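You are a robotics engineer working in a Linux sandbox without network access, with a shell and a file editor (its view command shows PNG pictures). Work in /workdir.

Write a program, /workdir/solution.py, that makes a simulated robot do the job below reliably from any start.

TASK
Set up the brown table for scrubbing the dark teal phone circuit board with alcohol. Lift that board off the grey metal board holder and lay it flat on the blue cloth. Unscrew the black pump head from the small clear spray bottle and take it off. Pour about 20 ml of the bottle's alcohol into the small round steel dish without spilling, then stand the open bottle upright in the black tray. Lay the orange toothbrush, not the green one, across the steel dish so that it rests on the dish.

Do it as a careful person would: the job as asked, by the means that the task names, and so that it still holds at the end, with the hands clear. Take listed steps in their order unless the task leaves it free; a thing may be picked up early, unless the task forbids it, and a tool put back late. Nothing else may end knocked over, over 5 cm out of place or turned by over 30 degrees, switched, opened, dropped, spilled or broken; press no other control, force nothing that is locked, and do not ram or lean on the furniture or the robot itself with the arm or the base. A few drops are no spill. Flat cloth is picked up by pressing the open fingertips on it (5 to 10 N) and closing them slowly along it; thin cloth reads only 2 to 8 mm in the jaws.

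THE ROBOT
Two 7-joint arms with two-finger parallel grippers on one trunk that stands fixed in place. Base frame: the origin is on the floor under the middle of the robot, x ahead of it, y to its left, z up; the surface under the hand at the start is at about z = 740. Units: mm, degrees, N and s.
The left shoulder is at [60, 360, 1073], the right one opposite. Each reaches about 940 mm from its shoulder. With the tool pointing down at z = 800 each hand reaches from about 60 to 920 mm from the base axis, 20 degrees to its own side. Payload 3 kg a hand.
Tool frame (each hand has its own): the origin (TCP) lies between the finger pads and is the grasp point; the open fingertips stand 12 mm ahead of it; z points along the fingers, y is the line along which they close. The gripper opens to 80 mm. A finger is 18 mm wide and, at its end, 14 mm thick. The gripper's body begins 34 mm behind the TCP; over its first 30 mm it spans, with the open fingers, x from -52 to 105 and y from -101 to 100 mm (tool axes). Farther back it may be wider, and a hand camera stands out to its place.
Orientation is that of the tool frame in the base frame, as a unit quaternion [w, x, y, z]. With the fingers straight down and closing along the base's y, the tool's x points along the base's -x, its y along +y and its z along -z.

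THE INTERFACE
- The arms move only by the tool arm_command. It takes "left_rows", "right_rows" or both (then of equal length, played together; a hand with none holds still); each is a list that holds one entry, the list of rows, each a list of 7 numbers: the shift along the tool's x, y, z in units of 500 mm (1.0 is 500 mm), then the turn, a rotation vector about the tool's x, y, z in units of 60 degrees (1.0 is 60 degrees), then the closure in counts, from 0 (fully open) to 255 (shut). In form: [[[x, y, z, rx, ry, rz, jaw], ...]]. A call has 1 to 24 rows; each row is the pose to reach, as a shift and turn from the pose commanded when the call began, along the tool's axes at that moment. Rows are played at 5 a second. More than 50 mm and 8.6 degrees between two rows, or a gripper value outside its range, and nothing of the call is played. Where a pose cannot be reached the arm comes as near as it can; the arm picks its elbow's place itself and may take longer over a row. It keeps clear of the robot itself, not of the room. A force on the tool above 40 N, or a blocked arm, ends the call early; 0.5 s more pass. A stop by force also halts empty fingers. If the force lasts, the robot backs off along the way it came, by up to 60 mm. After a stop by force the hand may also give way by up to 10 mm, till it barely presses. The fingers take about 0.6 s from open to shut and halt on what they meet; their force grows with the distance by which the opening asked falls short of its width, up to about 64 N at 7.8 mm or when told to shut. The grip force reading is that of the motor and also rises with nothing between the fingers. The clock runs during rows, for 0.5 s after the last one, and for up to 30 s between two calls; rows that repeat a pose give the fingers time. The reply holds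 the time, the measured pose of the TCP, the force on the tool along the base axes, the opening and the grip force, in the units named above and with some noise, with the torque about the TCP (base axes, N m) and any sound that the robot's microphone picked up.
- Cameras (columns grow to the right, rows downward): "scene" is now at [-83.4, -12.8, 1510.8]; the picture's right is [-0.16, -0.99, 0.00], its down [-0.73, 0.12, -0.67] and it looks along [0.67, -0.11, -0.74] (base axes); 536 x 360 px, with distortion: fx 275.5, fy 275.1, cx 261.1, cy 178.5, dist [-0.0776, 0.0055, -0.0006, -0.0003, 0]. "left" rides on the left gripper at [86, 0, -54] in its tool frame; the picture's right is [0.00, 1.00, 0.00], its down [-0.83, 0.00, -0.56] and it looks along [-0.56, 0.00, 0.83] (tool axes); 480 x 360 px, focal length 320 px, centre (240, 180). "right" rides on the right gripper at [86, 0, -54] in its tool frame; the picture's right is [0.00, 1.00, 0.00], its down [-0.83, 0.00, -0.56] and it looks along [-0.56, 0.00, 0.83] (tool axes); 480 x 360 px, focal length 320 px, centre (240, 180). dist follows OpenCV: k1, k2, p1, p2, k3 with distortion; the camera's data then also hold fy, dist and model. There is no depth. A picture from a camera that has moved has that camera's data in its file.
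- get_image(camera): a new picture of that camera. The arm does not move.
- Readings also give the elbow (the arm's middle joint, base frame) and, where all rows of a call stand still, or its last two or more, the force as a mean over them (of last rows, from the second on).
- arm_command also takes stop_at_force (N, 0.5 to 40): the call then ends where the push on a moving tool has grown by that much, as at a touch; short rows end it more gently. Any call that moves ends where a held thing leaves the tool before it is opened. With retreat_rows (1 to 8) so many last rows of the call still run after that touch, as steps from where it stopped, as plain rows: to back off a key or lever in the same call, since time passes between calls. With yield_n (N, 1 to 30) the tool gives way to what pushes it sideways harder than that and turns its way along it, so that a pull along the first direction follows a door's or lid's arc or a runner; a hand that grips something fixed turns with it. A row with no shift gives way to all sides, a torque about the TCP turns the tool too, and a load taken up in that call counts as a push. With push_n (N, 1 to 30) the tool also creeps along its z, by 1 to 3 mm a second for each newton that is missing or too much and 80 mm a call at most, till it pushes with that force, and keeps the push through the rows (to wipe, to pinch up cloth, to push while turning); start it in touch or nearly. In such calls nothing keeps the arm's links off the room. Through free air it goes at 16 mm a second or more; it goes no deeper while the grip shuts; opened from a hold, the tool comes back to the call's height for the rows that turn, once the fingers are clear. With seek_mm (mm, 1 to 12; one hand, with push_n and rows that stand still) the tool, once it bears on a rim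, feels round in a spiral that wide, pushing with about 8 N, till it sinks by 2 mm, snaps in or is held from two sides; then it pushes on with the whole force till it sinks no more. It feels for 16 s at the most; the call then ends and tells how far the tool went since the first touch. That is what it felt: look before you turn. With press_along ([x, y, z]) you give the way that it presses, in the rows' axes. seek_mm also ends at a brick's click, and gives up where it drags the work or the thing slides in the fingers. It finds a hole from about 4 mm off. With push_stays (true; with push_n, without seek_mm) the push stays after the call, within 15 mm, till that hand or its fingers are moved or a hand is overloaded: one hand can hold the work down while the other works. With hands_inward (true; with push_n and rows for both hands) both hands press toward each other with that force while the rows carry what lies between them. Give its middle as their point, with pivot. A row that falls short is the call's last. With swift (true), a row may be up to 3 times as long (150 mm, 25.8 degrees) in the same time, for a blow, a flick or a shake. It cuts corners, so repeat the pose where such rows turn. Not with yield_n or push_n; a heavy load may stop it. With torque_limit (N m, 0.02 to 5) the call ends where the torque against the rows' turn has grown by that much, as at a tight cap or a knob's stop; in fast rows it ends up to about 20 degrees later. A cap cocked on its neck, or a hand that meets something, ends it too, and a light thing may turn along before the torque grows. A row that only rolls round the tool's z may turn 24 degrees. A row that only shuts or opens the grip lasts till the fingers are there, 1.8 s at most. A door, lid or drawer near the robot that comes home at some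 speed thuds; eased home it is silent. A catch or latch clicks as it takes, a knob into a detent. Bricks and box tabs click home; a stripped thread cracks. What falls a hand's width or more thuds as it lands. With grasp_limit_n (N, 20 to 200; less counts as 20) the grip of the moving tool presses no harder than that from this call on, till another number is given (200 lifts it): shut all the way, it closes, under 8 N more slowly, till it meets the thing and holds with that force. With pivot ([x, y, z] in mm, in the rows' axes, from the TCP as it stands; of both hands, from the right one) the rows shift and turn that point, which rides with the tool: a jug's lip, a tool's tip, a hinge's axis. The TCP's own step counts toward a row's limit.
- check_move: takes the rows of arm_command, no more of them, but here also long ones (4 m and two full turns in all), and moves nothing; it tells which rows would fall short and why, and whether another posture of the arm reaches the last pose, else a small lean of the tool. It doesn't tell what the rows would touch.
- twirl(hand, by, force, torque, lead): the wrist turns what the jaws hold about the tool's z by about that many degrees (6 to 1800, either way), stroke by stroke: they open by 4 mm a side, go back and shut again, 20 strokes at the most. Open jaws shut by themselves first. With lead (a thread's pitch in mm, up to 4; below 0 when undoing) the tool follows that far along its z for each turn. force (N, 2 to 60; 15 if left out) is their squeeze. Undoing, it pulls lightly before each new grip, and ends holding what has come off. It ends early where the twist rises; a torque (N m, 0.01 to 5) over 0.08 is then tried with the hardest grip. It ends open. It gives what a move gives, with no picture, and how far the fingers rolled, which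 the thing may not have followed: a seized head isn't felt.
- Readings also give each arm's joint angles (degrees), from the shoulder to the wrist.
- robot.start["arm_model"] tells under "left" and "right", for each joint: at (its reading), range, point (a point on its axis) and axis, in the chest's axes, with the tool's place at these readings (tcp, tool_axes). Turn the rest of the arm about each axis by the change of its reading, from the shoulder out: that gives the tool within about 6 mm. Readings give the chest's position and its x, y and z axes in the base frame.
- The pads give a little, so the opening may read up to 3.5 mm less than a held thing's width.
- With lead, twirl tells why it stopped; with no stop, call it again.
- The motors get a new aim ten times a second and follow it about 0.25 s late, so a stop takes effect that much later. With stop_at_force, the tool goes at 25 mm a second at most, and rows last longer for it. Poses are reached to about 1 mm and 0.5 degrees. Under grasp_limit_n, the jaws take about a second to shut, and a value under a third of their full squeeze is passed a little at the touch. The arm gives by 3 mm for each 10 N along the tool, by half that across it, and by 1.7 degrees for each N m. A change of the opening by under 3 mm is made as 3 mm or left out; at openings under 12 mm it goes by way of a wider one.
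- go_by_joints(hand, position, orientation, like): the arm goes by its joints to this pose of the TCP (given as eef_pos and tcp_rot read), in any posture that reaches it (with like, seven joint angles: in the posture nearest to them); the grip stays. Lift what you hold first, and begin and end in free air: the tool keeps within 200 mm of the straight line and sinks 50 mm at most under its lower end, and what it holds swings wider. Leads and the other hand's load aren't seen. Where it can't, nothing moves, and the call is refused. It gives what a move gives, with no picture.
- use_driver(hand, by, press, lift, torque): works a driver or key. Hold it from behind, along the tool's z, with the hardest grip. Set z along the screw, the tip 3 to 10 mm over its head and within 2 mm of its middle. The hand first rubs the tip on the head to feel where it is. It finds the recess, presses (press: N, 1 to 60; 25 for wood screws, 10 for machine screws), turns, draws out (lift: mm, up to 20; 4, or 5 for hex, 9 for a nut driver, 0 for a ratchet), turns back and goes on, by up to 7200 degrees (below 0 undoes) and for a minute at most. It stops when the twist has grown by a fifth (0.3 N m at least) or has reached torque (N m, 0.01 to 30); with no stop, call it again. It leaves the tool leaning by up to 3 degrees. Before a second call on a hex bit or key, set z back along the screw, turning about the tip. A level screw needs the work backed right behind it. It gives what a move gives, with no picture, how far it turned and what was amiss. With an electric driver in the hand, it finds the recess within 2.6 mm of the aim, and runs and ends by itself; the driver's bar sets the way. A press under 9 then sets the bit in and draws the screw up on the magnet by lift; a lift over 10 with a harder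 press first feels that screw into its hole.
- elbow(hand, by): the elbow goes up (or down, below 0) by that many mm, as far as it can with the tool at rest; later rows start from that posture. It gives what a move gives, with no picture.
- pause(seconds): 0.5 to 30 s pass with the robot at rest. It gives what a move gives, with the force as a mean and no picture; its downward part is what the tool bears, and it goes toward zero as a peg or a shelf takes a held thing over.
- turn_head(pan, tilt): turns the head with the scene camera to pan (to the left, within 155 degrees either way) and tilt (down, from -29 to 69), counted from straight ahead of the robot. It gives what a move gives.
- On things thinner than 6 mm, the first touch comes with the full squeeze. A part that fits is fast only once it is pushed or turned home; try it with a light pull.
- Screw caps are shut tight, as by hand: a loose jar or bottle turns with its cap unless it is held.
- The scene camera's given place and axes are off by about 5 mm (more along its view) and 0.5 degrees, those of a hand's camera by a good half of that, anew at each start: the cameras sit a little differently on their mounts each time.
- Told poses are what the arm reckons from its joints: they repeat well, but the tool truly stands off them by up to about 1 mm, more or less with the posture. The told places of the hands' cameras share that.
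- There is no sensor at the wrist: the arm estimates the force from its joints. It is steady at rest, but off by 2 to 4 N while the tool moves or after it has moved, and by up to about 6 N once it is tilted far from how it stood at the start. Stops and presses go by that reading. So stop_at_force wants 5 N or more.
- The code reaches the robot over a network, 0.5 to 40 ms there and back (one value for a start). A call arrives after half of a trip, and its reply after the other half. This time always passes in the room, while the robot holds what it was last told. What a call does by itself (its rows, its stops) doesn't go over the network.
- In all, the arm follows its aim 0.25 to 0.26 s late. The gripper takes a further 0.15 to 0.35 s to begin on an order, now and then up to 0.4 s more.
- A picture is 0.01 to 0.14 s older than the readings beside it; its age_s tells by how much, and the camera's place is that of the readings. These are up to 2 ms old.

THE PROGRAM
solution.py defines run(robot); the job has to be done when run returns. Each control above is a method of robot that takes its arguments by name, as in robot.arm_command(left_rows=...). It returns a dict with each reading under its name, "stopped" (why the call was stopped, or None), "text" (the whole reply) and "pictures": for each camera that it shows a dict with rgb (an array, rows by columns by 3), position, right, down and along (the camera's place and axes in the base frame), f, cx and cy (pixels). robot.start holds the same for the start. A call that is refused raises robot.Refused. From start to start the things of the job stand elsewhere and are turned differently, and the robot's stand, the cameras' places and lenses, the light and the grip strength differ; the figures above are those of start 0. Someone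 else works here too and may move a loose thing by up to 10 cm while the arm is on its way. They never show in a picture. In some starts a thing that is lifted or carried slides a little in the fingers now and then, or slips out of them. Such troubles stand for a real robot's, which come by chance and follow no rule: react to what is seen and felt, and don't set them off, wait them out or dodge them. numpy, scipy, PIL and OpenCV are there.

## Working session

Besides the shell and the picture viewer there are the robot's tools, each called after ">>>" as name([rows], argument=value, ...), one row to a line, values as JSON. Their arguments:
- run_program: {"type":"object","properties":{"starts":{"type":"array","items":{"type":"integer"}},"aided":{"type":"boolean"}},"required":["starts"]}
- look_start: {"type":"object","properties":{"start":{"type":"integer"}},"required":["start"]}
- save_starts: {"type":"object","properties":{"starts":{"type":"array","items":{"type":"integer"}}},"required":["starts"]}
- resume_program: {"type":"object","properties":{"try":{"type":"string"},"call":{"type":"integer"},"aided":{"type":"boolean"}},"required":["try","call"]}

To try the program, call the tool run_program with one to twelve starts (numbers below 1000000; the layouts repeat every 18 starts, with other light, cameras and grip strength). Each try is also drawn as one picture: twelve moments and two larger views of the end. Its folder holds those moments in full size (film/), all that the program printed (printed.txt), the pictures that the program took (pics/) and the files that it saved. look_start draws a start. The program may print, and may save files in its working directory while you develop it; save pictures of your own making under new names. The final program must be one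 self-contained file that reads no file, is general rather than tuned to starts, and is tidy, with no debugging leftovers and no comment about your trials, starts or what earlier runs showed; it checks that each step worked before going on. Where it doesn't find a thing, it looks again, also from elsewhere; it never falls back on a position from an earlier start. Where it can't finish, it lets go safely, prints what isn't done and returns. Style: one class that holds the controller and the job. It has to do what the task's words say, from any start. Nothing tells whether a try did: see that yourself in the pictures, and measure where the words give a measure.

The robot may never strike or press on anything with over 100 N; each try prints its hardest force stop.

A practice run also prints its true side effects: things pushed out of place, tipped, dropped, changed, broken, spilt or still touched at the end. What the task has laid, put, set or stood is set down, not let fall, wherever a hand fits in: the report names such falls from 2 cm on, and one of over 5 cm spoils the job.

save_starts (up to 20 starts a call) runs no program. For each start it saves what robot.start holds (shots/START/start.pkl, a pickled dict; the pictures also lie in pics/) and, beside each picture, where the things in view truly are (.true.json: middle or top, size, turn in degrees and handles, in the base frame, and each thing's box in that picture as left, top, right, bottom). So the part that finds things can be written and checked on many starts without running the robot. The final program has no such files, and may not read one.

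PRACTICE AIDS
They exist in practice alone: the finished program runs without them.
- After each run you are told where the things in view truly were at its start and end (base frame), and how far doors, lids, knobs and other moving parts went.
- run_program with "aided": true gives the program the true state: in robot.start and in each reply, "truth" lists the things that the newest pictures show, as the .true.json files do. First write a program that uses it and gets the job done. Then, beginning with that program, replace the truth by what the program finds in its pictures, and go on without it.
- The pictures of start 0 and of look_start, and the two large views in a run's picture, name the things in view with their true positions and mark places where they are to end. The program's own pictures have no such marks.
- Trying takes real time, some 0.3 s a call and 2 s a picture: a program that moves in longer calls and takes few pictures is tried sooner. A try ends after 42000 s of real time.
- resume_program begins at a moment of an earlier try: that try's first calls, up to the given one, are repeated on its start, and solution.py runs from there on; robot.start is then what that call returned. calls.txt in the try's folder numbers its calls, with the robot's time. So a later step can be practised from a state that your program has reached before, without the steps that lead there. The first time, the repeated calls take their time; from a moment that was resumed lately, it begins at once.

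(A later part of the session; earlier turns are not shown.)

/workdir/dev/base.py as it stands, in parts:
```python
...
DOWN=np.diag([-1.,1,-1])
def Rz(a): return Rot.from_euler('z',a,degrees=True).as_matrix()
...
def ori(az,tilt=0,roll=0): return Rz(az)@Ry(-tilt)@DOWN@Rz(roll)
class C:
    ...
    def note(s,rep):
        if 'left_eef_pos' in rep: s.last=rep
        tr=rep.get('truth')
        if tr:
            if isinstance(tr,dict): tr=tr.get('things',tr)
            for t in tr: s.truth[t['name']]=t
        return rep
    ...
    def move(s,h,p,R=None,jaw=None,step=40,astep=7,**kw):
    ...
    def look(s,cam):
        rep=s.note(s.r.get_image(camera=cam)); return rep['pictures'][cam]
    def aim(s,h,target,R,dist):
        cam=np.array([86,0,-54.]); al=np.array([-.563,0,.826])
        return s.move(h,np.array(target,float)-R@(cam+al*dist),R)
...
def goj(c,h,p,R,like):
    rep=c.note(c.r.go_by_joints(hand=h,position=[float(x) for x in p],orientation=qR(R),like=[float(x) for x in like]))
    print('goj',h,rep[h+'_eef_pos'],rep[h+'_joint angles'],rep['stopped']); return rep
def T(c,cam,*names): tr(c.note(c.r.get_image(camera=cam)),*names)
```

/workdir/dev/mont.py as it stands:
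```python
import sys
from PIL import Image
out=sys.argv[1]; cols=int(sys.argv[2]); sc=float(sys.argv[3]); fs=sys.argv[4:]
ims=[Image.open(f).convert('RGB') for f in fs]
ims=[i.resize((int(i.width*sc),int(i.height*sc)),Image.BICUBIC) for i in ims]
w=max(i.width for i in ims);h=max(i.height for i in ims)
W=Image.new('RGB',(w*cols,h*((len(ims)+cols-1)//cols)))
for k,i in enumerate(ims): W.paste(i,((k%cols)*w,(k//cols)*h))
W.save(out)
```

>>> resume_program(try="005_start0", call=50, aided=true)

```text
start 0: the program ran to its end; ended at 135 s after 39 calls; force stops 0; side effects: spray bottle is still touched; something was spilt; picture: runs/006_start0/film.png
truly, at the start (base frame, mm): phone mainboard middle [549.0, 350.0, 766.0], turned -90.0 degrees; microfibre cloth middle [703.0, 48.0, 743.0], its own corners [[605.0, 141.0, 743.0], [609.0, -45.0, 743.0], [795.0, -42.0, 743.0], [791.0, 143.0, 743.0]], 100% lying open; small spray bottle middle [528.0, 0.0, 792.0], turned -90.0 degrees; steel parts dish middle [447.0, 62.0, 749.0], turned -167.0 degrees; black board tray top [694.0, -191.0, 744.0], turned -112.0 degrees; toothbrush middle [438.0, -250.0, 748.0], turned -76.0 degrees; spray pump head middle [528.0, 0.0, 800.0], turned -90.0 degrees; right holder jaw middle [549.0, 321.0, 757.0], slid to 0.0 (shut -4.0, open 16.0); flat precision screwdriver middle [756.0, 194.0, 746.0], turned 14.0 degrees; cross precision screwdriver middle [771.0, 240.0, 746.0], turned -6.0 degrees; circuit board holder middle [529.0, 350.0, 752.0], turned -90.0 degrees; left holder jaw middle [549.0, 379.0, 757.0], slid to 0.0 (shut -4.0, open 16.0); holder screw knob middle [549.0, 393.0, 751.0], turned to 0.0 degrees (shut -480.0, open 1920.0); cotton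 swab middle [726.0, 368.0, 742.0], turned -96.0 degrees; chip clamp slider middle [501.0, 395.0, 757.0], slid to 0.0 (shut 0.0, open 20.0); cotton swab middle [688.0, 429.0, 742.0], turned -138.0 degrees
truly, at the end (base frame, mm): phone mainboard middle [549.0, 350.0, 766.0], turned -90.0 degrees; microfibre cloth middle [703.0, 48.0, 743.0], its own corners [[605.0, 141.0, 743.0], [609.0, -45.0, 743.0], [795.0, -42.0, 743.0], [791.0, 143.0, 743.0]], 100% lying open; small spray bottle middle [451.0, 80.0, 889.0], turned -87.0 degrees; steel parts dish middle [447.0, 62.0, 749.0], turned -167.0 degrees; toothbrush middle [438.0, -250.0, 748.0], turned -76.0 degrees; circuit board holder middle [529.0, 350.0, 752.0], turned -90.0 degrees; flat precision screwdriver middle [756.0, 194.0, 746.0], turned 14.0 degrees; chip clamp slider middle [501.0, 395.0, 757.0], slid to 0.0 (shut 0.0, open 20.0); cross precision screwdriver middle [771.0, 240.0, 746.0], turned -6.0 degrees; spray pump head middle [560.0, -373.0, 753.0], turned -180.0 degrees; cotton swab middle [726.0, 368.0, 742.0], turned -96.0 degrees; cotton swab middle [688.0, 429.0, 742.0], turned -138.0 degrees
truly, parts that move: right holder jaw slides from -4 (shut) to 16 (open) mm: 0 at the start, 0 to 0 on the way, 0 at the end; left holder jaw slides from -4 (shut) to 16 (open) mm: 0 at the start, 0 to 0 on the way, 0 at the end; holder screw knob turns from -480 (shut) to 1920 (open) degrees: 0 at the start, 0 to 0 on the way, 0 at the end; chip clamp slider slides from 0 (shut) to 20 (open) mm: 0 at the start, 0 to 0 on the way, 0 at the end; spray button slides from 0 (shut) to 4 (open) mm: -0 at the start, -0 to -0 on the way, -0 at the end; cleaner lid turns from 0 (shut) to 105 (open) degrees: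 -0 at the start, -0 to -0 on the way, -0 at the end; chip clamp lever turns from 0 (shut) to 80 (open) degrees: 0 at the start, 0 to 0 on the way, 0 at the end
3.0]}
   T {'name': 'steel parts dish', 'centre': [447.0, 62.0, 749.0], 'size': [80.0, 80.0, 19.0], 'yaw': -167.0, 'tilt': 0, 'foot_top_z': [740.0, 759.0]}
move left [460.1 136.4 785.3] err [ 0.2 -0.4 -0.3] 0.3 None [26.6, 21.0, 3.8, 141.8, 55.8, 18.6, -123.3] [-1.9, 1.0, 0.6] 36.3
  > 119.3 None [460.4, 136.0, 785.1] [-1.9, 0.9, 0.5] [-0.1, -0.46, 0.15] gap 36.3 64.0 {}
   T {'name': 'small spray bottle', 'centre': [458.0, 123.0, 789.0], 'size': [38.0, 38.0, 104.0], 'yaw': -63.0, 'tilt': 72, 'foot_top_z': [751.0, 826.0]}
   T {'name': 'steel parts dish', 'centre': [447.0, 62.0, 749.0], 'size': [80.0, 80.0, 19.0], 'yaw': -167.0, 'tilt': 0, 'foot_top_z': [740.0, 759.0]}
move left [460.2 137.1 782.9] err [-0.2  0.3  0.3] 0.6 None [30.9, 21.1, 0.1, 142.3, 48.0, 17.6, -115.4] [-1.6, 0.9, 1.1] 36.3
  > 123.1 None [460.0, 137.5, 783.1] [-1.7, 0.9, 1.2] [-0.13, -0.44, 0.2] gap 36.3 64.1 {}
   T {'name': 'small spray bottle', 'centre': [457.0, 124.0, 786.0], 'size': [38.0, 38.0, 104.0], 'yaw': -57.0, 'tilt': 76, 'foot_top_z': [752.0, 820.0]}
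   T {'name': 'steel parts dish', 'centre': [447.0, 62.0, 749.0], 'size': [80.0, 80.0, 19.0], 'yaw': -167.0, 'tilt': 0, 'foot_top_z': [740.0, 759.0]}
move left [460.3 137.4 780.5] err [ 0.4 -0.1 -0.5] 0.2 None [35.6, 21.8, -3.6, 142.5, 42.1, 15.9, -108.1] [-0.3, 1.1, 1.3] 36.3
  > 127.0 None [460.7, 137.2, 780.2] [-0.3, 1.1, 1.3] [-0.18, -0.27, 0.11] gap 36.3 64.0 {}
   T {'name': 'small spray bottle', 'centre': [458.0, 124.0, 782.0], 'size': [38.0, 38.0, 104.0], 'yaw': -47.0, 'tilt': 80, 'foot_top_z': [751.0, 813.0]}
   T {'name': 'steel parts dish', 'centre': [447.0, 62.0, 749.0], 'size': [80.0, 80.0, 19.0], 'yaw': -167.0, 'tilt': 0, 'foot_top_z': [740.0, 759.0]}
move left [460.3 137.4 777.9] err [0.2 0.3 0.7] 0.3 None [41.4, 22.3, -8.7, 142.9, 35.1, 15.2, -100.6] [-1.7, 1.4, 1.1] 36.3
  > 131.0 None [460.6, 137.9, 778.6] [-1.7, 1.3, 1.1] [-0.08, -0.49, 0.17] gap 36.3 63.6 {}
   T {'name': 'small spray bottle', 'centre': [458.0, 124.0, 779.0], 'size': [38.0, 38.0, 104.0], 'yaw': -33.0, 'tilt': 84, 'foot_top_z': [751.0, 807.0]}
   T {'name': 'steel parts dish', 'centre': [447.0, 62.0, 749.0], 'size': [80.0, 80.0, 19.0], 'yaw': -167.0, 'tilt': 0, 'foot_top_z': [740.0, 759.0]}
move left [459.  130.2 794.5] err [-0.6 -0.4 -0.6] 0.1 None [12.6, 21.0, 11.7, 140.1, 72.8, 31.3, -144.5] [-1.3, 0.5, 1.4] 36.3
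move left [450.3  80.7 874. ] err [ 0.8 -0.   1.1] 0.3 None [-4.1, 30.5, 13.9, 135.0, 86.5, 84.0, -164.4] [0.2, 0.3, 1.1] 36.3
```

```bash
cd /workdir; ls runs/006_start0/pics/*.png | xargs -n1 basename | tr '\n' ' '; python3 dev/mont.py pics/a.png 4 0.9 $(ls runs/006_start0/pics/*right.png | grep -v 000_ | tail -11) 
```

```text
063_right.png 067_right.png 069_right.png 073_right.png 076_right.png 077_left.png 081_right.png 082_left.png 086_right.png 087_left.png 090_right.png 091_left.png 095_right.png 096_left.png 099_right.png 100_left.png 104_right.png 105_left.png 108_right.png 
```

View /workdir/pics/a.png

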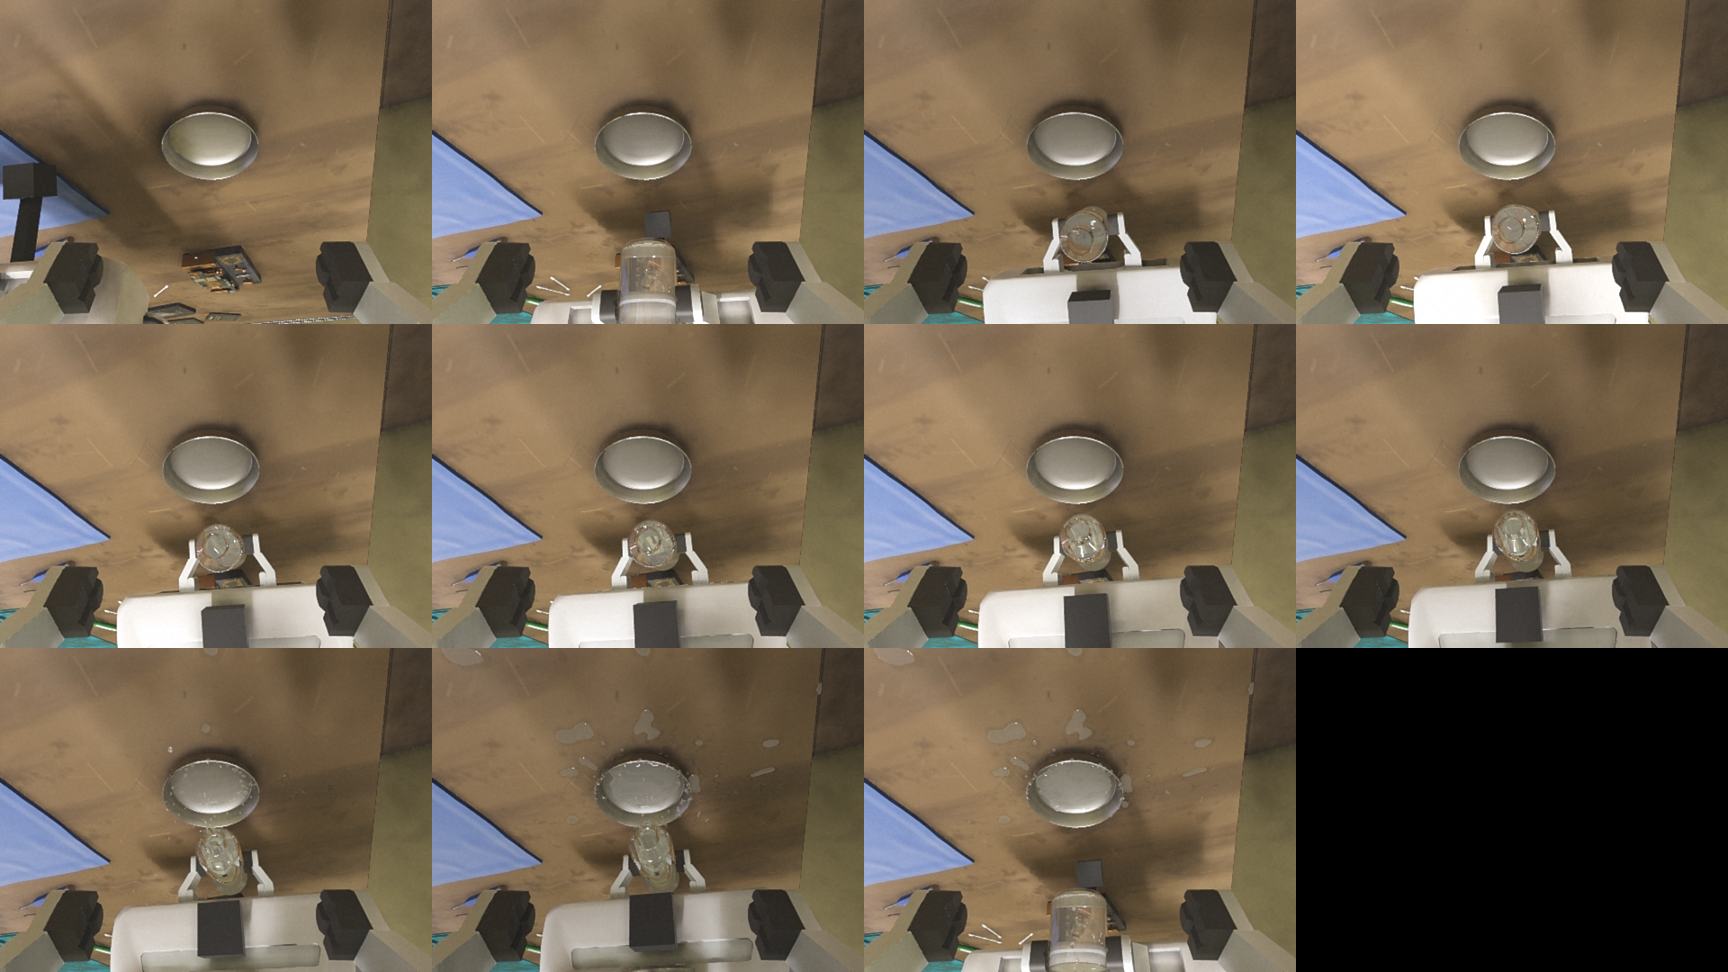

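```bash
cd /workdir; P=runs/006_start0/pics; python3 - <<'EOF'
from PIL import Image
P='runs/006_start0/pics/'
W=Image.new('RGB',(1800,1200))
for k,f in enumerate(['095_right','099_right','104_right']):
    W.paste(Image.open(P+f+'.png').crop((140,80,340,280)).resize((600,600),Image.BICUBIC),(k*600,0))
for k,f in enumerate(['096_left','100_left','105_left']):
    W.paste(Image.open(P+f+'.png').resize((600,450),Image.BICUBIC),(k*600,600))
W.crop((0,0,1800,1050)).save('pics/a.png')
EOF
```

```text
(no output)
```

View /workdir/pics/a.png

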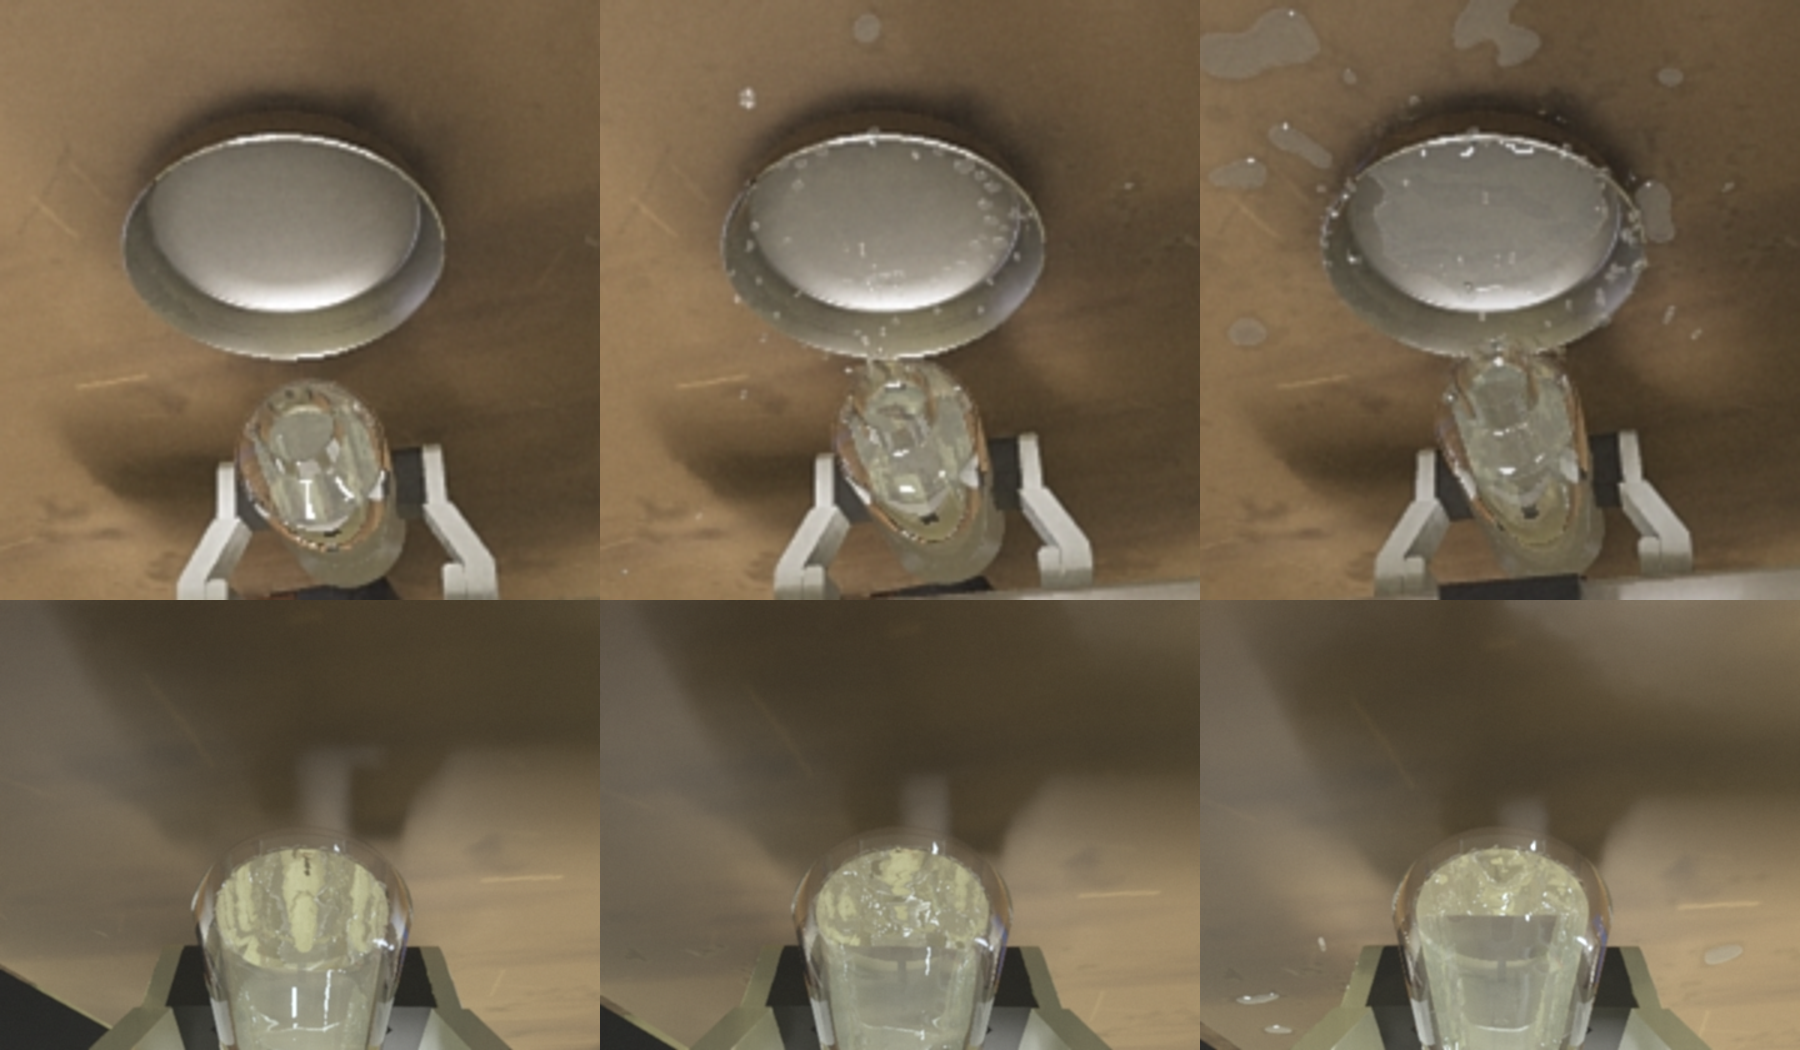

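```bash
cd /workdir; sed -n '50,89p' runs/006_start0/calls.txt | tr '\n' ';'; cat > solution.py <<'EOF'
exec(open('/workdir/dev/base.py').read())
def run(robot):
    c=C(robot); c.jaw={'left':255,'right':0}
    D=np.array([447,62,740.])
    c.move('right',[450,-200,950],ori(0))
    goj(c,'right',[450,-150,900],ori(100,50),[5,38,12,112,70,60,-140])
    c.aim('right',D+[0,0,20],ori(115,35),170); c.look('right')
    az=-80; d=Rz(az)[:,0]
    def pose(th,h,back=10):
        R=ori(az,90-th); lip=D-d*back+[0,0,h]
        return lip-R@np.array([-66,0,9.]),R
    c.move('left',*pose(0,200))
    c.move('left',*pose(30,130))
    c.move('left',*pose(55,85),astep=4)
    c.move('left',*pose(72,52),astep=1)
    c.move('left',*pose(76,45),astep=.3); c.look('right')
    for th in np.arange(76.5,82.1,.5):
        h=20+104*np.cos(np.radians(th))
        c.move('left',*pose(th,h),astep=.1)
        c.look('right')
EOF
```

```text
50 92.3 s get_image;51 95.5 s arm_command;52 98.2 s arm_command;53 98.2 s get_image;54 99.7 s arm_command;55 99.7 s get_image;56 101.3 s arm_command;57 103.4 s arm_command;58 103.4 s get_image;59 104.9 s arm_command;60 107.4 s pause;61 107.4 s get_image;62 107.4 s get_image;63 108.9 s arm_command;64 111.4 s pause;65 111.4 s get_image;66 111.4 s get_image;67 112.8 s arm_command;68 115.2 s pause;69 115.3 s get_image;70 115.3 s get_image;71 116.8 s arm_command;72 119.3 s pause;73 119.3 s get_image;74 119.3 s get_image;75 120.6 s arm_command;76 123.1 s pause;77 123.1 s get_image;78 123.1 s get_image;79 124.5 s arm_command;80 127.0 s pause;81 127.0 s get_image;82 127.0 s get_image;83 128.5 s arm_command;84 131.0 s pause;85 131.0 s get_image;86 131.0 s get_image;87 133.1 s arm_command;88 135.2 s arm_command;89 135.2 s get_image;
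```

>>> resume_program(try="005_start0", call=50, aided=true)

```text
start 0: the program ran to its end; ended at 134 s after 34 calls; force stops 1, the hardest at 61 N; side effects: spray bottle tipped; spray bottle is still touched; picture: runs/007_start0/film.png
truly, at the start (base frame, mm): phone mainboard middle [549.0, 350.0, 766.0], turned -90.0 degrees; microfibre cloth middle [703.0, 48.0, 743.0], its own corners [[605.0, 141.0, 743.0], [609.0, -45.0, 743.0], [795.0, -42.0, 743.0], [791.0, 143.0, 743.0]], 100% lying open; small spray bottle middle [528.0, 0.0, 792.0], turned -90.0 degrees; steel parts dish middle [447.0, 62.0, 749.0], turned -167.0 degrees; black board tray top [694.0, -191.0, 744.0], turned -112.0 degrees; toothbrush middle [438.0, -250.0, 748.0], turned -76.0 degrees; spray pump head middle [528.0, 0.0, 800.0], turned -90.0 degrees; right holder jaw middle [549.0, 321.0, 757.0], slid to 0.0 (shut -4.0, open 16.0); flat precision screwdriver middle [756.0, 194.0, 746.0], turned 14.0 degrees; cross precision screwdriver middle [771.0, 240.0, 746.0], turned -6.0 degrees; circuit board holder middle [529.0, 350.0, 752.0], turned -90.0 degrees; left holder jaw middle [549.0, 379.0, 757.0], slid to 0.0 (shut -4.0, open 16.0); holder screw knob middle [549.0, 393.0, 751.0], turned to 0.0 degrees (shut -480.0, open 1920.0); cotton swab middle [726.0, 368.0, 742.0], turned -96.0 degrees; chip clamp slider middle [501.0, 395.0, 757.0], slid to 0.0 (shut 0.0, open 20.0); cotton swab middle [688.0, 429.0, 742.0], turned -138.0 degrees
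truly, at the end (base frame, mm): phone mainboard middle [549.0, 350.0, 766.0], turned -90.0 degrees; microfibre cloth middle [703.0, 48.0, 743.0], its own corners [[605.0, 141.0, 743.0], [609.0, -45.0, 743.0], [795.0, -42.0, 743.0], [791.0, 143.0, 743.0]], 100% lying open; small spray bottle middle [436.0, 124.0, 776.0], turned -33.0 degrees; steel parts dish middle [447.0, 62.0, 749.0], turned -167.0 degrees; toothbrush middle [438.0, -250.0, 748.0], turned -76.0 degrees; chip clamp lever middle [497.0, 333.0, 757.0], turned to 0.0 degrees (shut 0.0, open 80.0); right holder jaw middle [549.0, 321.0, 757.0], slid to 0.0 (shut -4.0, open 16.0); circuit board holder middle [529.0, 350.0, 752.0], turned -90.0 degrees; chip clamp slider middle [501.0, 395.0, 757.0], slid to 0.0 (shut 0.0, open 20.0); left holder jaw middle [549.0, 379.0, 757.0], slid to 0.0 (shut -4.0, open 16.0); board tray middle [694.0, -191.0, 747.0], turned -112.0 degrees; spray pump head middle [560.0, -373.0, 753.0], turned -180.0 degrees; cotton swab middle [688.0, 429.0, 742.0], turned -138.0 degrees
truly, parts that move: right holder jaw slides from -4 (shut) to 16 (open) mm: 0 at the start, 0 to 0 on the way, 0 at the end; left holder jaw slides from -4 (shut) to 16 (open) mm: 0 at the start, 0 to 0 on the way, 0 at the end; holder screw knob turns from -480 (shut) to 1920 (open) degrees: 0 at the start, 0 to 0 on the way, 0 at the end; chip clamp slider slides from 0 (shut) to 20 (open) mm: 0 at the start, 0 to 0 on the way, 0 at the end; spray button slides from 0 (shut) to 4 (open) mm: -0 at the start, -0 to -0 on the way, -0 at the end; cleaner lid turns from 0 (shut) to 105 (open) degrees: -0 at the start, -0 to -0 on the way, -0 at the end; chip clamp lever turns from 0 (shut) to 80 (open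) degrees: 0 at the start, 0 to 0 on the way, 0 at the end
.7, -150.2, 900.2] [14.3, 4.5, -0.2, 146.1, 70.7, 53.8, -143.0] None
move right [471.3   9.9 825.2] err [  2.4 -60.8  26.8] 12.3 stopped in row 5 (left hand): the force on the tool passed its limit at 61 N (the readings are from after the stop); the commanded pose is now the measured one [24.0, 17.2, 5.5, 134.9, 73.7, 39.0, -140.9] [0.2, 2.1, -1.0] 80.0
move left [443.7  80.7 874. ] err [0.2 1.3 0.8] 0.6 None [-3.8, 24.8, 15.8, 146.7, 109.1, 80.4, -173.8] [-0.4, -1.4, 3.2] 36.7
move left [438.2 112.  817.3] err [-0.1 -1.1 -0.4] 0.3 None [4.2, 19.4, 14.9, 147.0, 110.3, 49.8, -166.7] [-1.0, 1.2, 2.1] 36.7
move left [435.  130.2 794.5] err [-0.7 -0.2 -0.3] 0.3 None [12.7, 18.6, 16.5, 144.4, 101.8, 22.7, -151.0] [-1.5, 0.3, 1.7] 36.7
move left [433.9 136.4 780.2] err [-0.4 -0.1  0.3] 0.3 None [21.6, 20.8, 14.1, 145.0, 74.4, 8.2, -119.2] [-1.3, 0.1, -1.1] 36.7
move left [433.8 137.1 777.8] err [ 0.5  0.1 -0.5] 0.2 None [27.4, 21.1, 9.1, 146.0, 63.6, 7.1, -107.1] [-2.1, 0.2, -0.6] 36.3
move left [433.8 137.1 777.6] err [-0.2 -0.   0.5] 0.4 None [27.4, 20.9, 9.1, 146.1, 63.6, 7.1, -107.1] [-0.8, 0.6, -1.6] 36.3
move left [433.7 137.2 777.3] err [ 0.1 -0.1 -0.2] 0.3 None [29.6, 20.9, 6.9, 146.3, 59.9, 7.4, -103.2] [-1.9, 0.0, -0.4] 36.3
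move left [433.7 137.2 777. ] err [ 0.7  1.1 -0.2] 0.4 None [30.2, 20.9, 6.2, 146.5, 58.6, 7.4, -102.4] [-1.3, 0.1, 0.0] 36.3
move left [433.7 137.3 776.7] err [-0.9 -1.3 -0.2] 0.4 None [30.4, 21.0, 6.4, 146.5, 58.7, 7.3, -102.2] [-0.2, 1.0, 0.5] 36.3
move left [433.7 137.3 776.4] err [0.8 0.8 0.3] 0.5 None [31.7, 20.8, 4.6, 146.5, 56.3, 8.0, -99.5] [-1.2, 1.0, 0.8] 36.3
move left [433.7 137.3 776.1] err [-0.2 -0.3  0.2] 0.4 None [33.6, 20.9, 3.0, 146.8, 54.1, 7.6, -96.8] [-0.7, 1.6, 0.6] 36.3
move left [433.7 137.4 775.8] err [-0.2 -0.5  0.5] 0.2 None [33.6, 20.9, 3.0, 146.8, 54.1, 7.7, -96.8] [-0.7, 1.6, 0.6] 36.3
move left [433.7 137.4 775.5] err [ 0.2  0.  -0.3] 0.3 None [34.3, 21.1, 2.3, 146.8, 53.1, 7.5, -95.9] [-1.2, 0.9, 0.0] 36.3
move left [433.7 137.4 775.1] err [-0.1 -0.2 -0.4] 0.3 None [35.6, 21.1, 1.0, 146.8, 51.2, 8.1, -94.3] [-1.0, 1.0, 0.0] 36.3
move left [433.7 137.4 774.8] err [0.1 0.4 0.7] 0.6 None [38.2, 20.9, -1.8, 147.0, 47.9, 8.9, -90.8] [-1.2, 1.0, -0.1] 36.3
move left [433.7 137.4 774.5] err [ 0.2  0.5 -0.1] 0.3 None [38.1, 21.1, -1.6, 146.9, 48.2, 8.7, -90.6] [-1.0, 0.3, 0.3] 36.3
move left [433.7 137.4 774.2] err [-0.3 -0.3 -0.8] 0.5 None [38.0, 21.3, -1.4, 146.8, 48.1, 8.7, -91.0] [-1.1, 0.1, -0.1] 36.3
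```

```bash
cd /workdir; cat > dev/crop.py <<'EOF'
import sys
from PIL import Image
out=sys.argv[1]; cols=int(sys.argv[2]); sc=float(sys.argv[3]); box=tuple(int(x) for x in sys.argv[4].split(',')); fs=sys.argv[5:]
ims=[Image.open(f).convert('RGB').crop(box) for f in fs]
ims=[i.resize((int(i.width*sc),int(i.height*sc)),Image.BICUBIC) for i in ims]
w=max(i.width for i in ims);h=max(i.height for i in ims)
W=Image.new('RGB',(w*cols,h*((len(ims)+cols-1)//cols)))
for k,i in enumerate(ims): W.paste(i,((k%cols)*w,(k//cols)*h))
W.save(out)
EOF
python3 dev/mont.py pics/a.png 3 1.1 $(ls runs/007_start0/pics/*right.png | tail -6) 
```

```text
(no output)
```

View /workdir/pics/a.png

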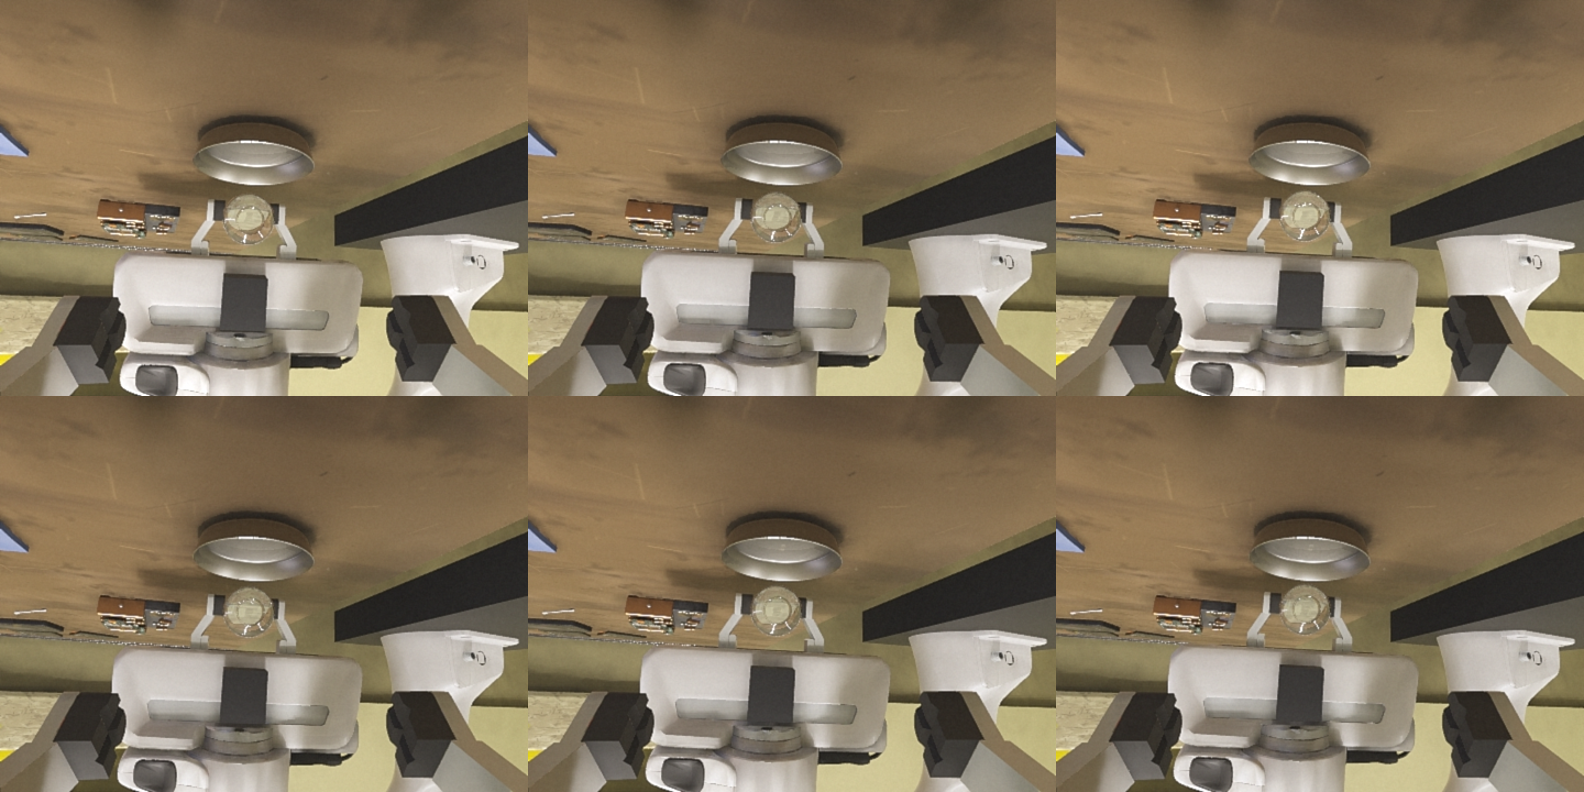

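```bash
cd /workdir; cat >> dev/base.py <<'EOF'
SIDE={'left':1,'right':-1}
def split(R):
    z=R[:,2]; ax=np.cross([0,0,-1.],z); n=np.linalg.norm(ax)
    sw=ax/max(n,1e-9)*np.arctan2(n,-z[2])
    M=Rot.from_rotvec(-sw).as_matrix()@R@DOWN
    return sw,np.degrees(np.arctan2(M[1,0],M[0,0]))
def join(sw,psi): return Rot.from_rotvec(sw).as_matrix()@Rz(psi)@DOWN
def wrap(a,c=0): return (a-c+180)%360-180+c
def ang(A,B): return np.degrees(Rot.from_matrix(A.T@B).magnitude())
class C2(C):
    def __init__(s,robot):
        super().__init__(robot); s.cmd={h:s.pose(h) for h in SIDE}; s.quiet=False
    def follow(s,h,poses,**kw):
        for i in range(0,len(poses),24):
            p0,R0=s.cmd[h]; part=poses[i:i+24]
            rows=[[float(x) for x in (*(R0.T@(p-p0)/500),*(Rot.from_matrix(R0.T@R).as_rotvec(degrees=True)/60),s.jaw[h])] for p,R in part]
            rep=s.note(s.r.arm_command(**{h+'_rows':[rows]},**kw))
            p,R=s.pose(h); s.cmd[h]=part[-1]
            if rep['stopped'] or np.linalg.norm(p-part[-1][0])>5 or ang(R,part[-1][1])>3:
                s.cmd[h]=(p,R); print('SHORT',h,rep['stopped'],p,part[-1][0]); break
        return rep
    def move(s,h,p,R=None,jaw=None,step=40,astep=7,**kw):
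        p0,R0=s.cmd[h]; p=np.array(p,float)
        if R is None: R=R0
        if jaw is not None: s.jaw[h]=jaw
        (w0,a0),(w1,a1)=split(R0),split(R)
        def head(p): return np.degrees(np.arctan2(p[1]-360*SIDE[h],p[0]-60))
        a0=wrap(a0,head(p0)+SIDE[h]*s.last[h+'_joint angles'][6]); a1=wrap(a1,head(p)-45*SIDE[h])
        if ang(R0,R)<30: a1=wrap(a1,a0)
        n=max(1,int(np.ceil(max(np.linalg.norm(p-p0)/step,(np.degrees(np.linalg.norm(w1-w0))+abs(a1-a0))/astep))))
        rep=s.follow(h,[(p0+(p-p0)*u,join(w0+(w1-w0)*u,a0+(a1-a0)*u)) for u in np.arange(1,n+1)/n],**kw)
        p1,R1=s.pose(h)
        if not s.quiet: print('move',h,np.round(p),'err',np.round(p1-p,1),round(ang(R1,R),1),np.round(rep[h+'_joint angles']).astype(int),rep[h+'_finger_gap'])
        return rep
    def goj(s,h,p,R,like):
        rep=goj(s,h,p,R,like); s.cmd[h]=(np.array(p,float),R); return rep
    def tilt(s): return np.degrees(np.arccos(-s.pose('left')[1][2,0]))
EOF
cat > solution.py <<'EOF'
exec(open('/workdir/dev/base.py').read())
def run(robot):
    c=C2(robot); c.jaw={'left':255,'right':0}
    D=np.array([447,62,740.])
    az=-100; d=Rz(az)[:,0]
    def pose(th,h,back=10):
        R=ori(az,90-th); lip=D-d*back+[0,0,h]
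        return lip-R@np.array([-66,0,9.]),R
    c.move('left',*pose(0,200))
    c.move('left',*pose(30,130))
    c.move('left',*pose(55,85),astep=4)
    c.move('right',[520,-250,950],ori(90))
    c.move('right',[640,-150,900],ori(160,20))
    c.aim('right',D+[0,10,25],ori(170,38),215); c.look('right')
    c.move('left',*pose(72,54),astep=1)
    c.move('left',*pose(76,47),astep=.3); c.look('right')
    c.quiet=True
    for th in np.arange(77,84.1,1):
        h=22+104*np.cos(np.radians(th))
        c.move('left',*pose(th,h),astep=.2)
        print(th,c.tilt(),c.last['t']); c.look('right')
    for k in range(4):
        c.note(robot.pause(seconds=1.5)); c.look('right')
EOF
```

```text
(no output)
```

>>> resume_program(try="005_start0", call=50)

```text
start 0: the program ran to its end; ended at 137 s after 35 calls; force stops 0; side effects: spray bottle tipped; spilled 12 ml or g; spray bottle is still touched; something was spilt; picture: runs/008_start0/film.png
truly, at the start (base frame, mm): phone mainboard middle [549.0, 350.0, 766.0], turned -90.0 degrees; microfibre cloth middle [703.0, 48.0, 743.0], its own corners [[605.0, 141.0, 743.0], [609.0, -45.0, 743.0], [795.0, -42.0, 743.0], [791.0, 143.0, 743.0]], 100% lying open; small spray bottle middle [528.0, 0.0, 792.0], turned -90.0 degrees; steel parts dish middle [447.0, 62.0, 749.0], turned -167.0 degrees; black board tray top [694.0, -191.0, 744.0], turned -112.0 degrees; toothbrush middle [438.0, -250.0, 748.0], turned -76.0 degrees; spray pump head middle [528.0, 0.0, 800.0], turned -90.0 degrees; right holder jaw middle [549.0, 321.0, 757.0], slid to 0.0 (shut -4.0, open 16.0); flat precision screwdriver middle [756.0, 194.0, 746.0], turned 14.0 degrees; cross precision screwdriver middle [771.0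, 240.0, 746.0], turned -6.0 degrees; circuit board holder middle [529.0, 350.0, 752.0], turned -90.0 degrees; left holder jaw middle [549.0, 379.0, 757.0], slid to 0.0 (shut -4.0, open 16.0); holder screw knob middle [549.0, 393.0, 751.0], turned to 0.0 degrees (shut -480.0, open 1920.0); cotton swab middle [726.0, 368.0, 742.0], turned -96.0 degrees; chip clamp slider middle [501.0, 395.0, 757.0], slid to 0.0 (shut 0.0, open 20.0); cotton swab middle [688.0, 429.0, 742.0], turned -138.0 degrees
truly, at the end (base frame, mm): phone mainboard middle [549.0, 350.0, 766.0], turned -90.0 degrees; microfibre cloth middle [703.0, 48.0, 743.0], its own corners [[605.0, 141.0, 743.0], [609.0, -45.0, 743.0], [795.0, -42.0, 743.0], [791.0, 143.0, 743.0]], 100% lying open; small spray bottle middle [458.0, 123.0, 775.0], turned -35.0 degrees; steel parts dish middle [447.0, 62.0, 749.0], turned -167.0 degrees; black board tray top [694.0, -191.0, 744.0], turned -112.0 degrees; toothbrush middle [438.0, -250.0, 748.0], turned -76.0 degrees; right holder jaw middle [549.0, 321.0, 757.0], slid to 0.0 (shut -4.0, open 16.0); circuit board holder middle [529.0, 350.0, 752.0], turned -90.0 degrees; left holder jaw middle [549.0, 379.0, 757.0], slid to 0.0 (shut -4.0, open 16.0); chip clamp slider middle [501.0, 395.0, 757.0], slid to 0.0 (shut 0.0, open 20.0); holder screw knob middle [549.0, 393.0, 751.0], turned to 0.0 degrees (shut -480.0, open 1920.0); board tray middle [694.0, -191.0, 747.0], turned -112.0 degrees; spray pump head middle [560.0, -373.0, 753.0], turned -180.0 degrees
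truly, parts that move: right holder jaw slides from -4 (shut) to 16 (open) mm: 0 at the start, 0 to 0 on the way, 0 at the end; left holder jaw slides from -4 (shut) to 16 (open) mm: 0 at the start, 0 to 0 on the way, 0 at the end; holder screw knob turns from -480 (shut) to 1920 (open) degrees: 0 at the start, 0 to 0 on the way, 0 at the end; chip clamp slider slides from 0 (shut) to 20 (open) mm: 0 at the start, 0 to 0 on the way, 0 at the end; spray button slides from 0 (shut) to 4 (open) mm: -0 at the start, -0 to -0 on the way, -0 at the end; cleaner lid turns from 0 (shut) to 105 (open) degrees: -0 at the start, -0 to -0 on the way, -0 at the end
move left [450.  81. 874.] err [-0.3 -0.7 -0.6] 0.1 [  -2   30   12  135   87   85 -165] 36.3
move left [456. 112. 817.] err [-0.8 -0.4 -0.7] 0.3 [   6   24    9  138   83   57 -158] 36.3
move left [459. 130. 795.] err [-0.1 -0.1 -0.9] 0.2 [  16   21    8  140   74   32 -145] 36.3
move right [ 520. -250.  950.] err [-0.1 -0.8 -0.1] 0.3 [-22  -3  35 141   3  41 -79] 80.0
move right [ 640. -150.  900.] err [-0.8  0.1 -0.2] 0.4 [ -19   41   43   97  -15   68 -133] 80.0
move right [549.  54. 841.] err [-0.9  0.2 -0.3] 0.4 [   2   61   45   77  -11   81 -127] 80.0
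move left [460. 136. 782.] err [-0.3 -0.7 -1.1] 0.3 [  26   22    4  141   57   19 -124] 36.3
move left [460. 137. 780.] err [ 0.1 -1.  -0.9] 0.4 [  30   22    1  142   51   17 -118] 36.3
77.0 76.72474951363718 117.3
78.0 77.70926757891563 119.0
79.0 78.68933367381149 120.7
80.0 79.66743401064274 122.4
81.0 80.80742586222962 123.9
82.0 81.69982903141114 125.6
83.0 82.52638041314468 127.2
84.0 83.4354067930074 128.7
```

```bash
cd /workdir; python3 dev/crop.py pics/a.png 3 2.2 110,70,380,270 $(ls runs/008_start0/pics/*right.png | tail -9) 
```

```text
(no output)
```

View /workdir/pics/a.png

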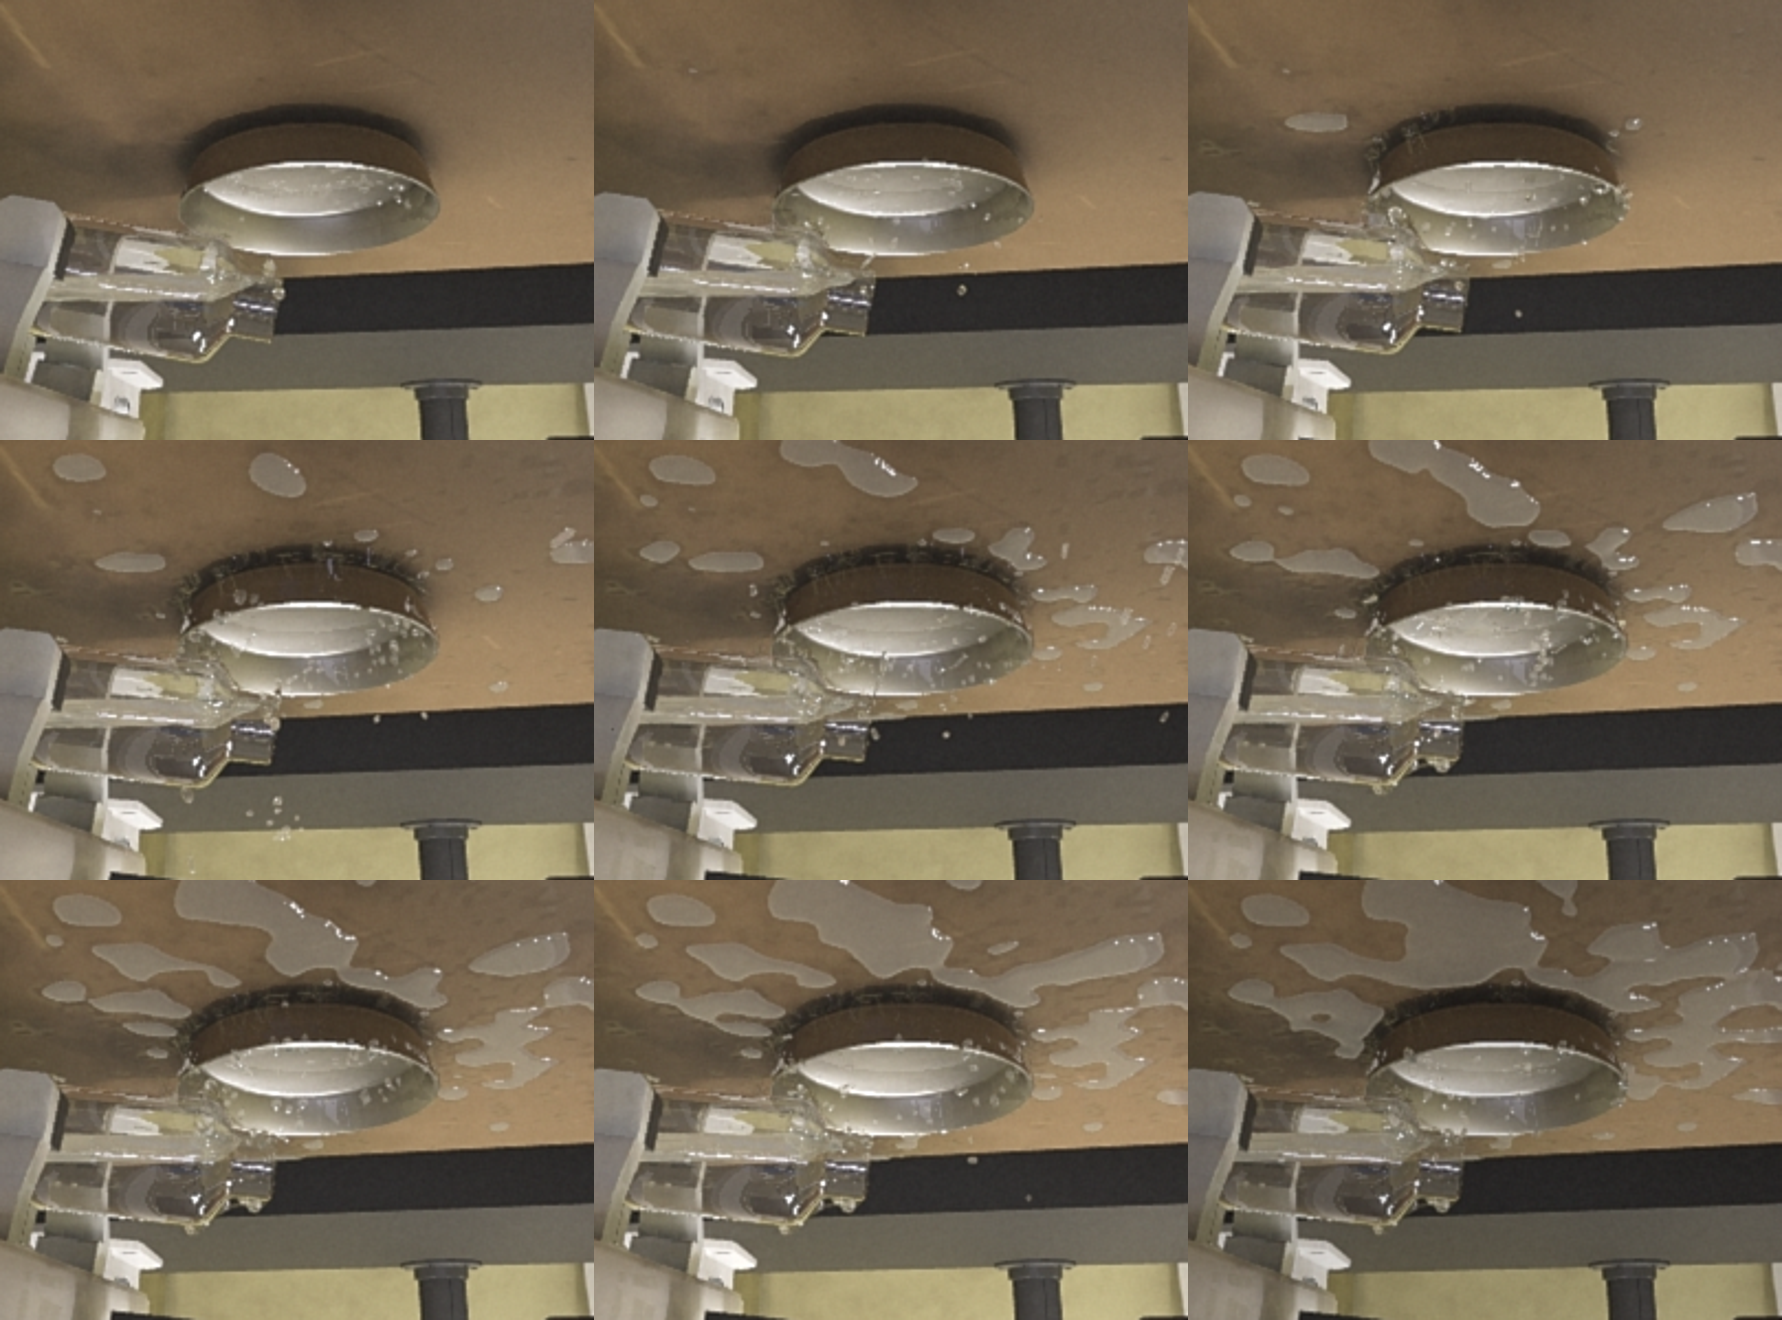

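```bash
cd /workdir; sed -n '50,64p' runs/008_start0/calls.txt | tr '\n' ';'; cat > dev/pour.py <<'EOF'
exec(open('/workdir/dev/base.py').read())
D=np.array([447,62,740.]); az=-100; d=Rz(az)[:,0]
def pose(th,h=None,fwd=10,clear=3):
    R=ori(az,90-th); t=np.radians(th)
    if h is None:
        # lip height so that body clears rim and table
        s_rim=40+fwd
        h_table=clear+104*max(np.cos(t),0)+10*np.sin(t)
        s=np.clip(s_rim,22,104)
        h_rim=19+clear+(s*np.cos(t)+10)/np.sin(t)
        h=max(h_table,h_rim,19+clear+22*np.cos(t)+10*np.sin(t)-12,12)
    lip=D+d*fwd+[0,0,h]
    return lip-R@np.array([-66,0,9.]),R
EOF
cat > solution.py <<'EOF'
exec(open('/workdir/dev/pour.py').read())
def run(robot):
    c=C2(robot); c.jaw={'left':255,'right':0}
    c.move('left',*pose(72,fwd=10),astep=1,step=5)
    c.look('right')
    c.follow('left',[pose(t,fwd=10) for t in (76,81,86,90)])
    print(c.tilt(),c.last['t']); c.look('right')
    c.follow('left',[pose(t,fwd=10) for t in (84,77,70)])
    print(c.tilt(),c.last['t']); c.look('right')
    for k in range(3):
        c.note(robot.pause(seconds=1.0)); c.look('right')
    c.move('left',*pose(0,200))
    c.aim('right',D,ori(170,0),260); c.look('right')
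EOF
```

```text
50 92.3 s get_image;51 93.9 s arm_command;52 95.4 s arm_command;53 97.3 s arm_command;54 102.6 s arm_command;55 103.5 s arm_command;56 106.6 s arm_command;57 108.3 s arm_command;58 108.3 s get_image;59 112.4 s arm_command;60 115.7 s arm_command;61 115.7 s get_image;62 117.3 s arm_command;63 117.3 s get_image;64 119.0 s arm_command;
```

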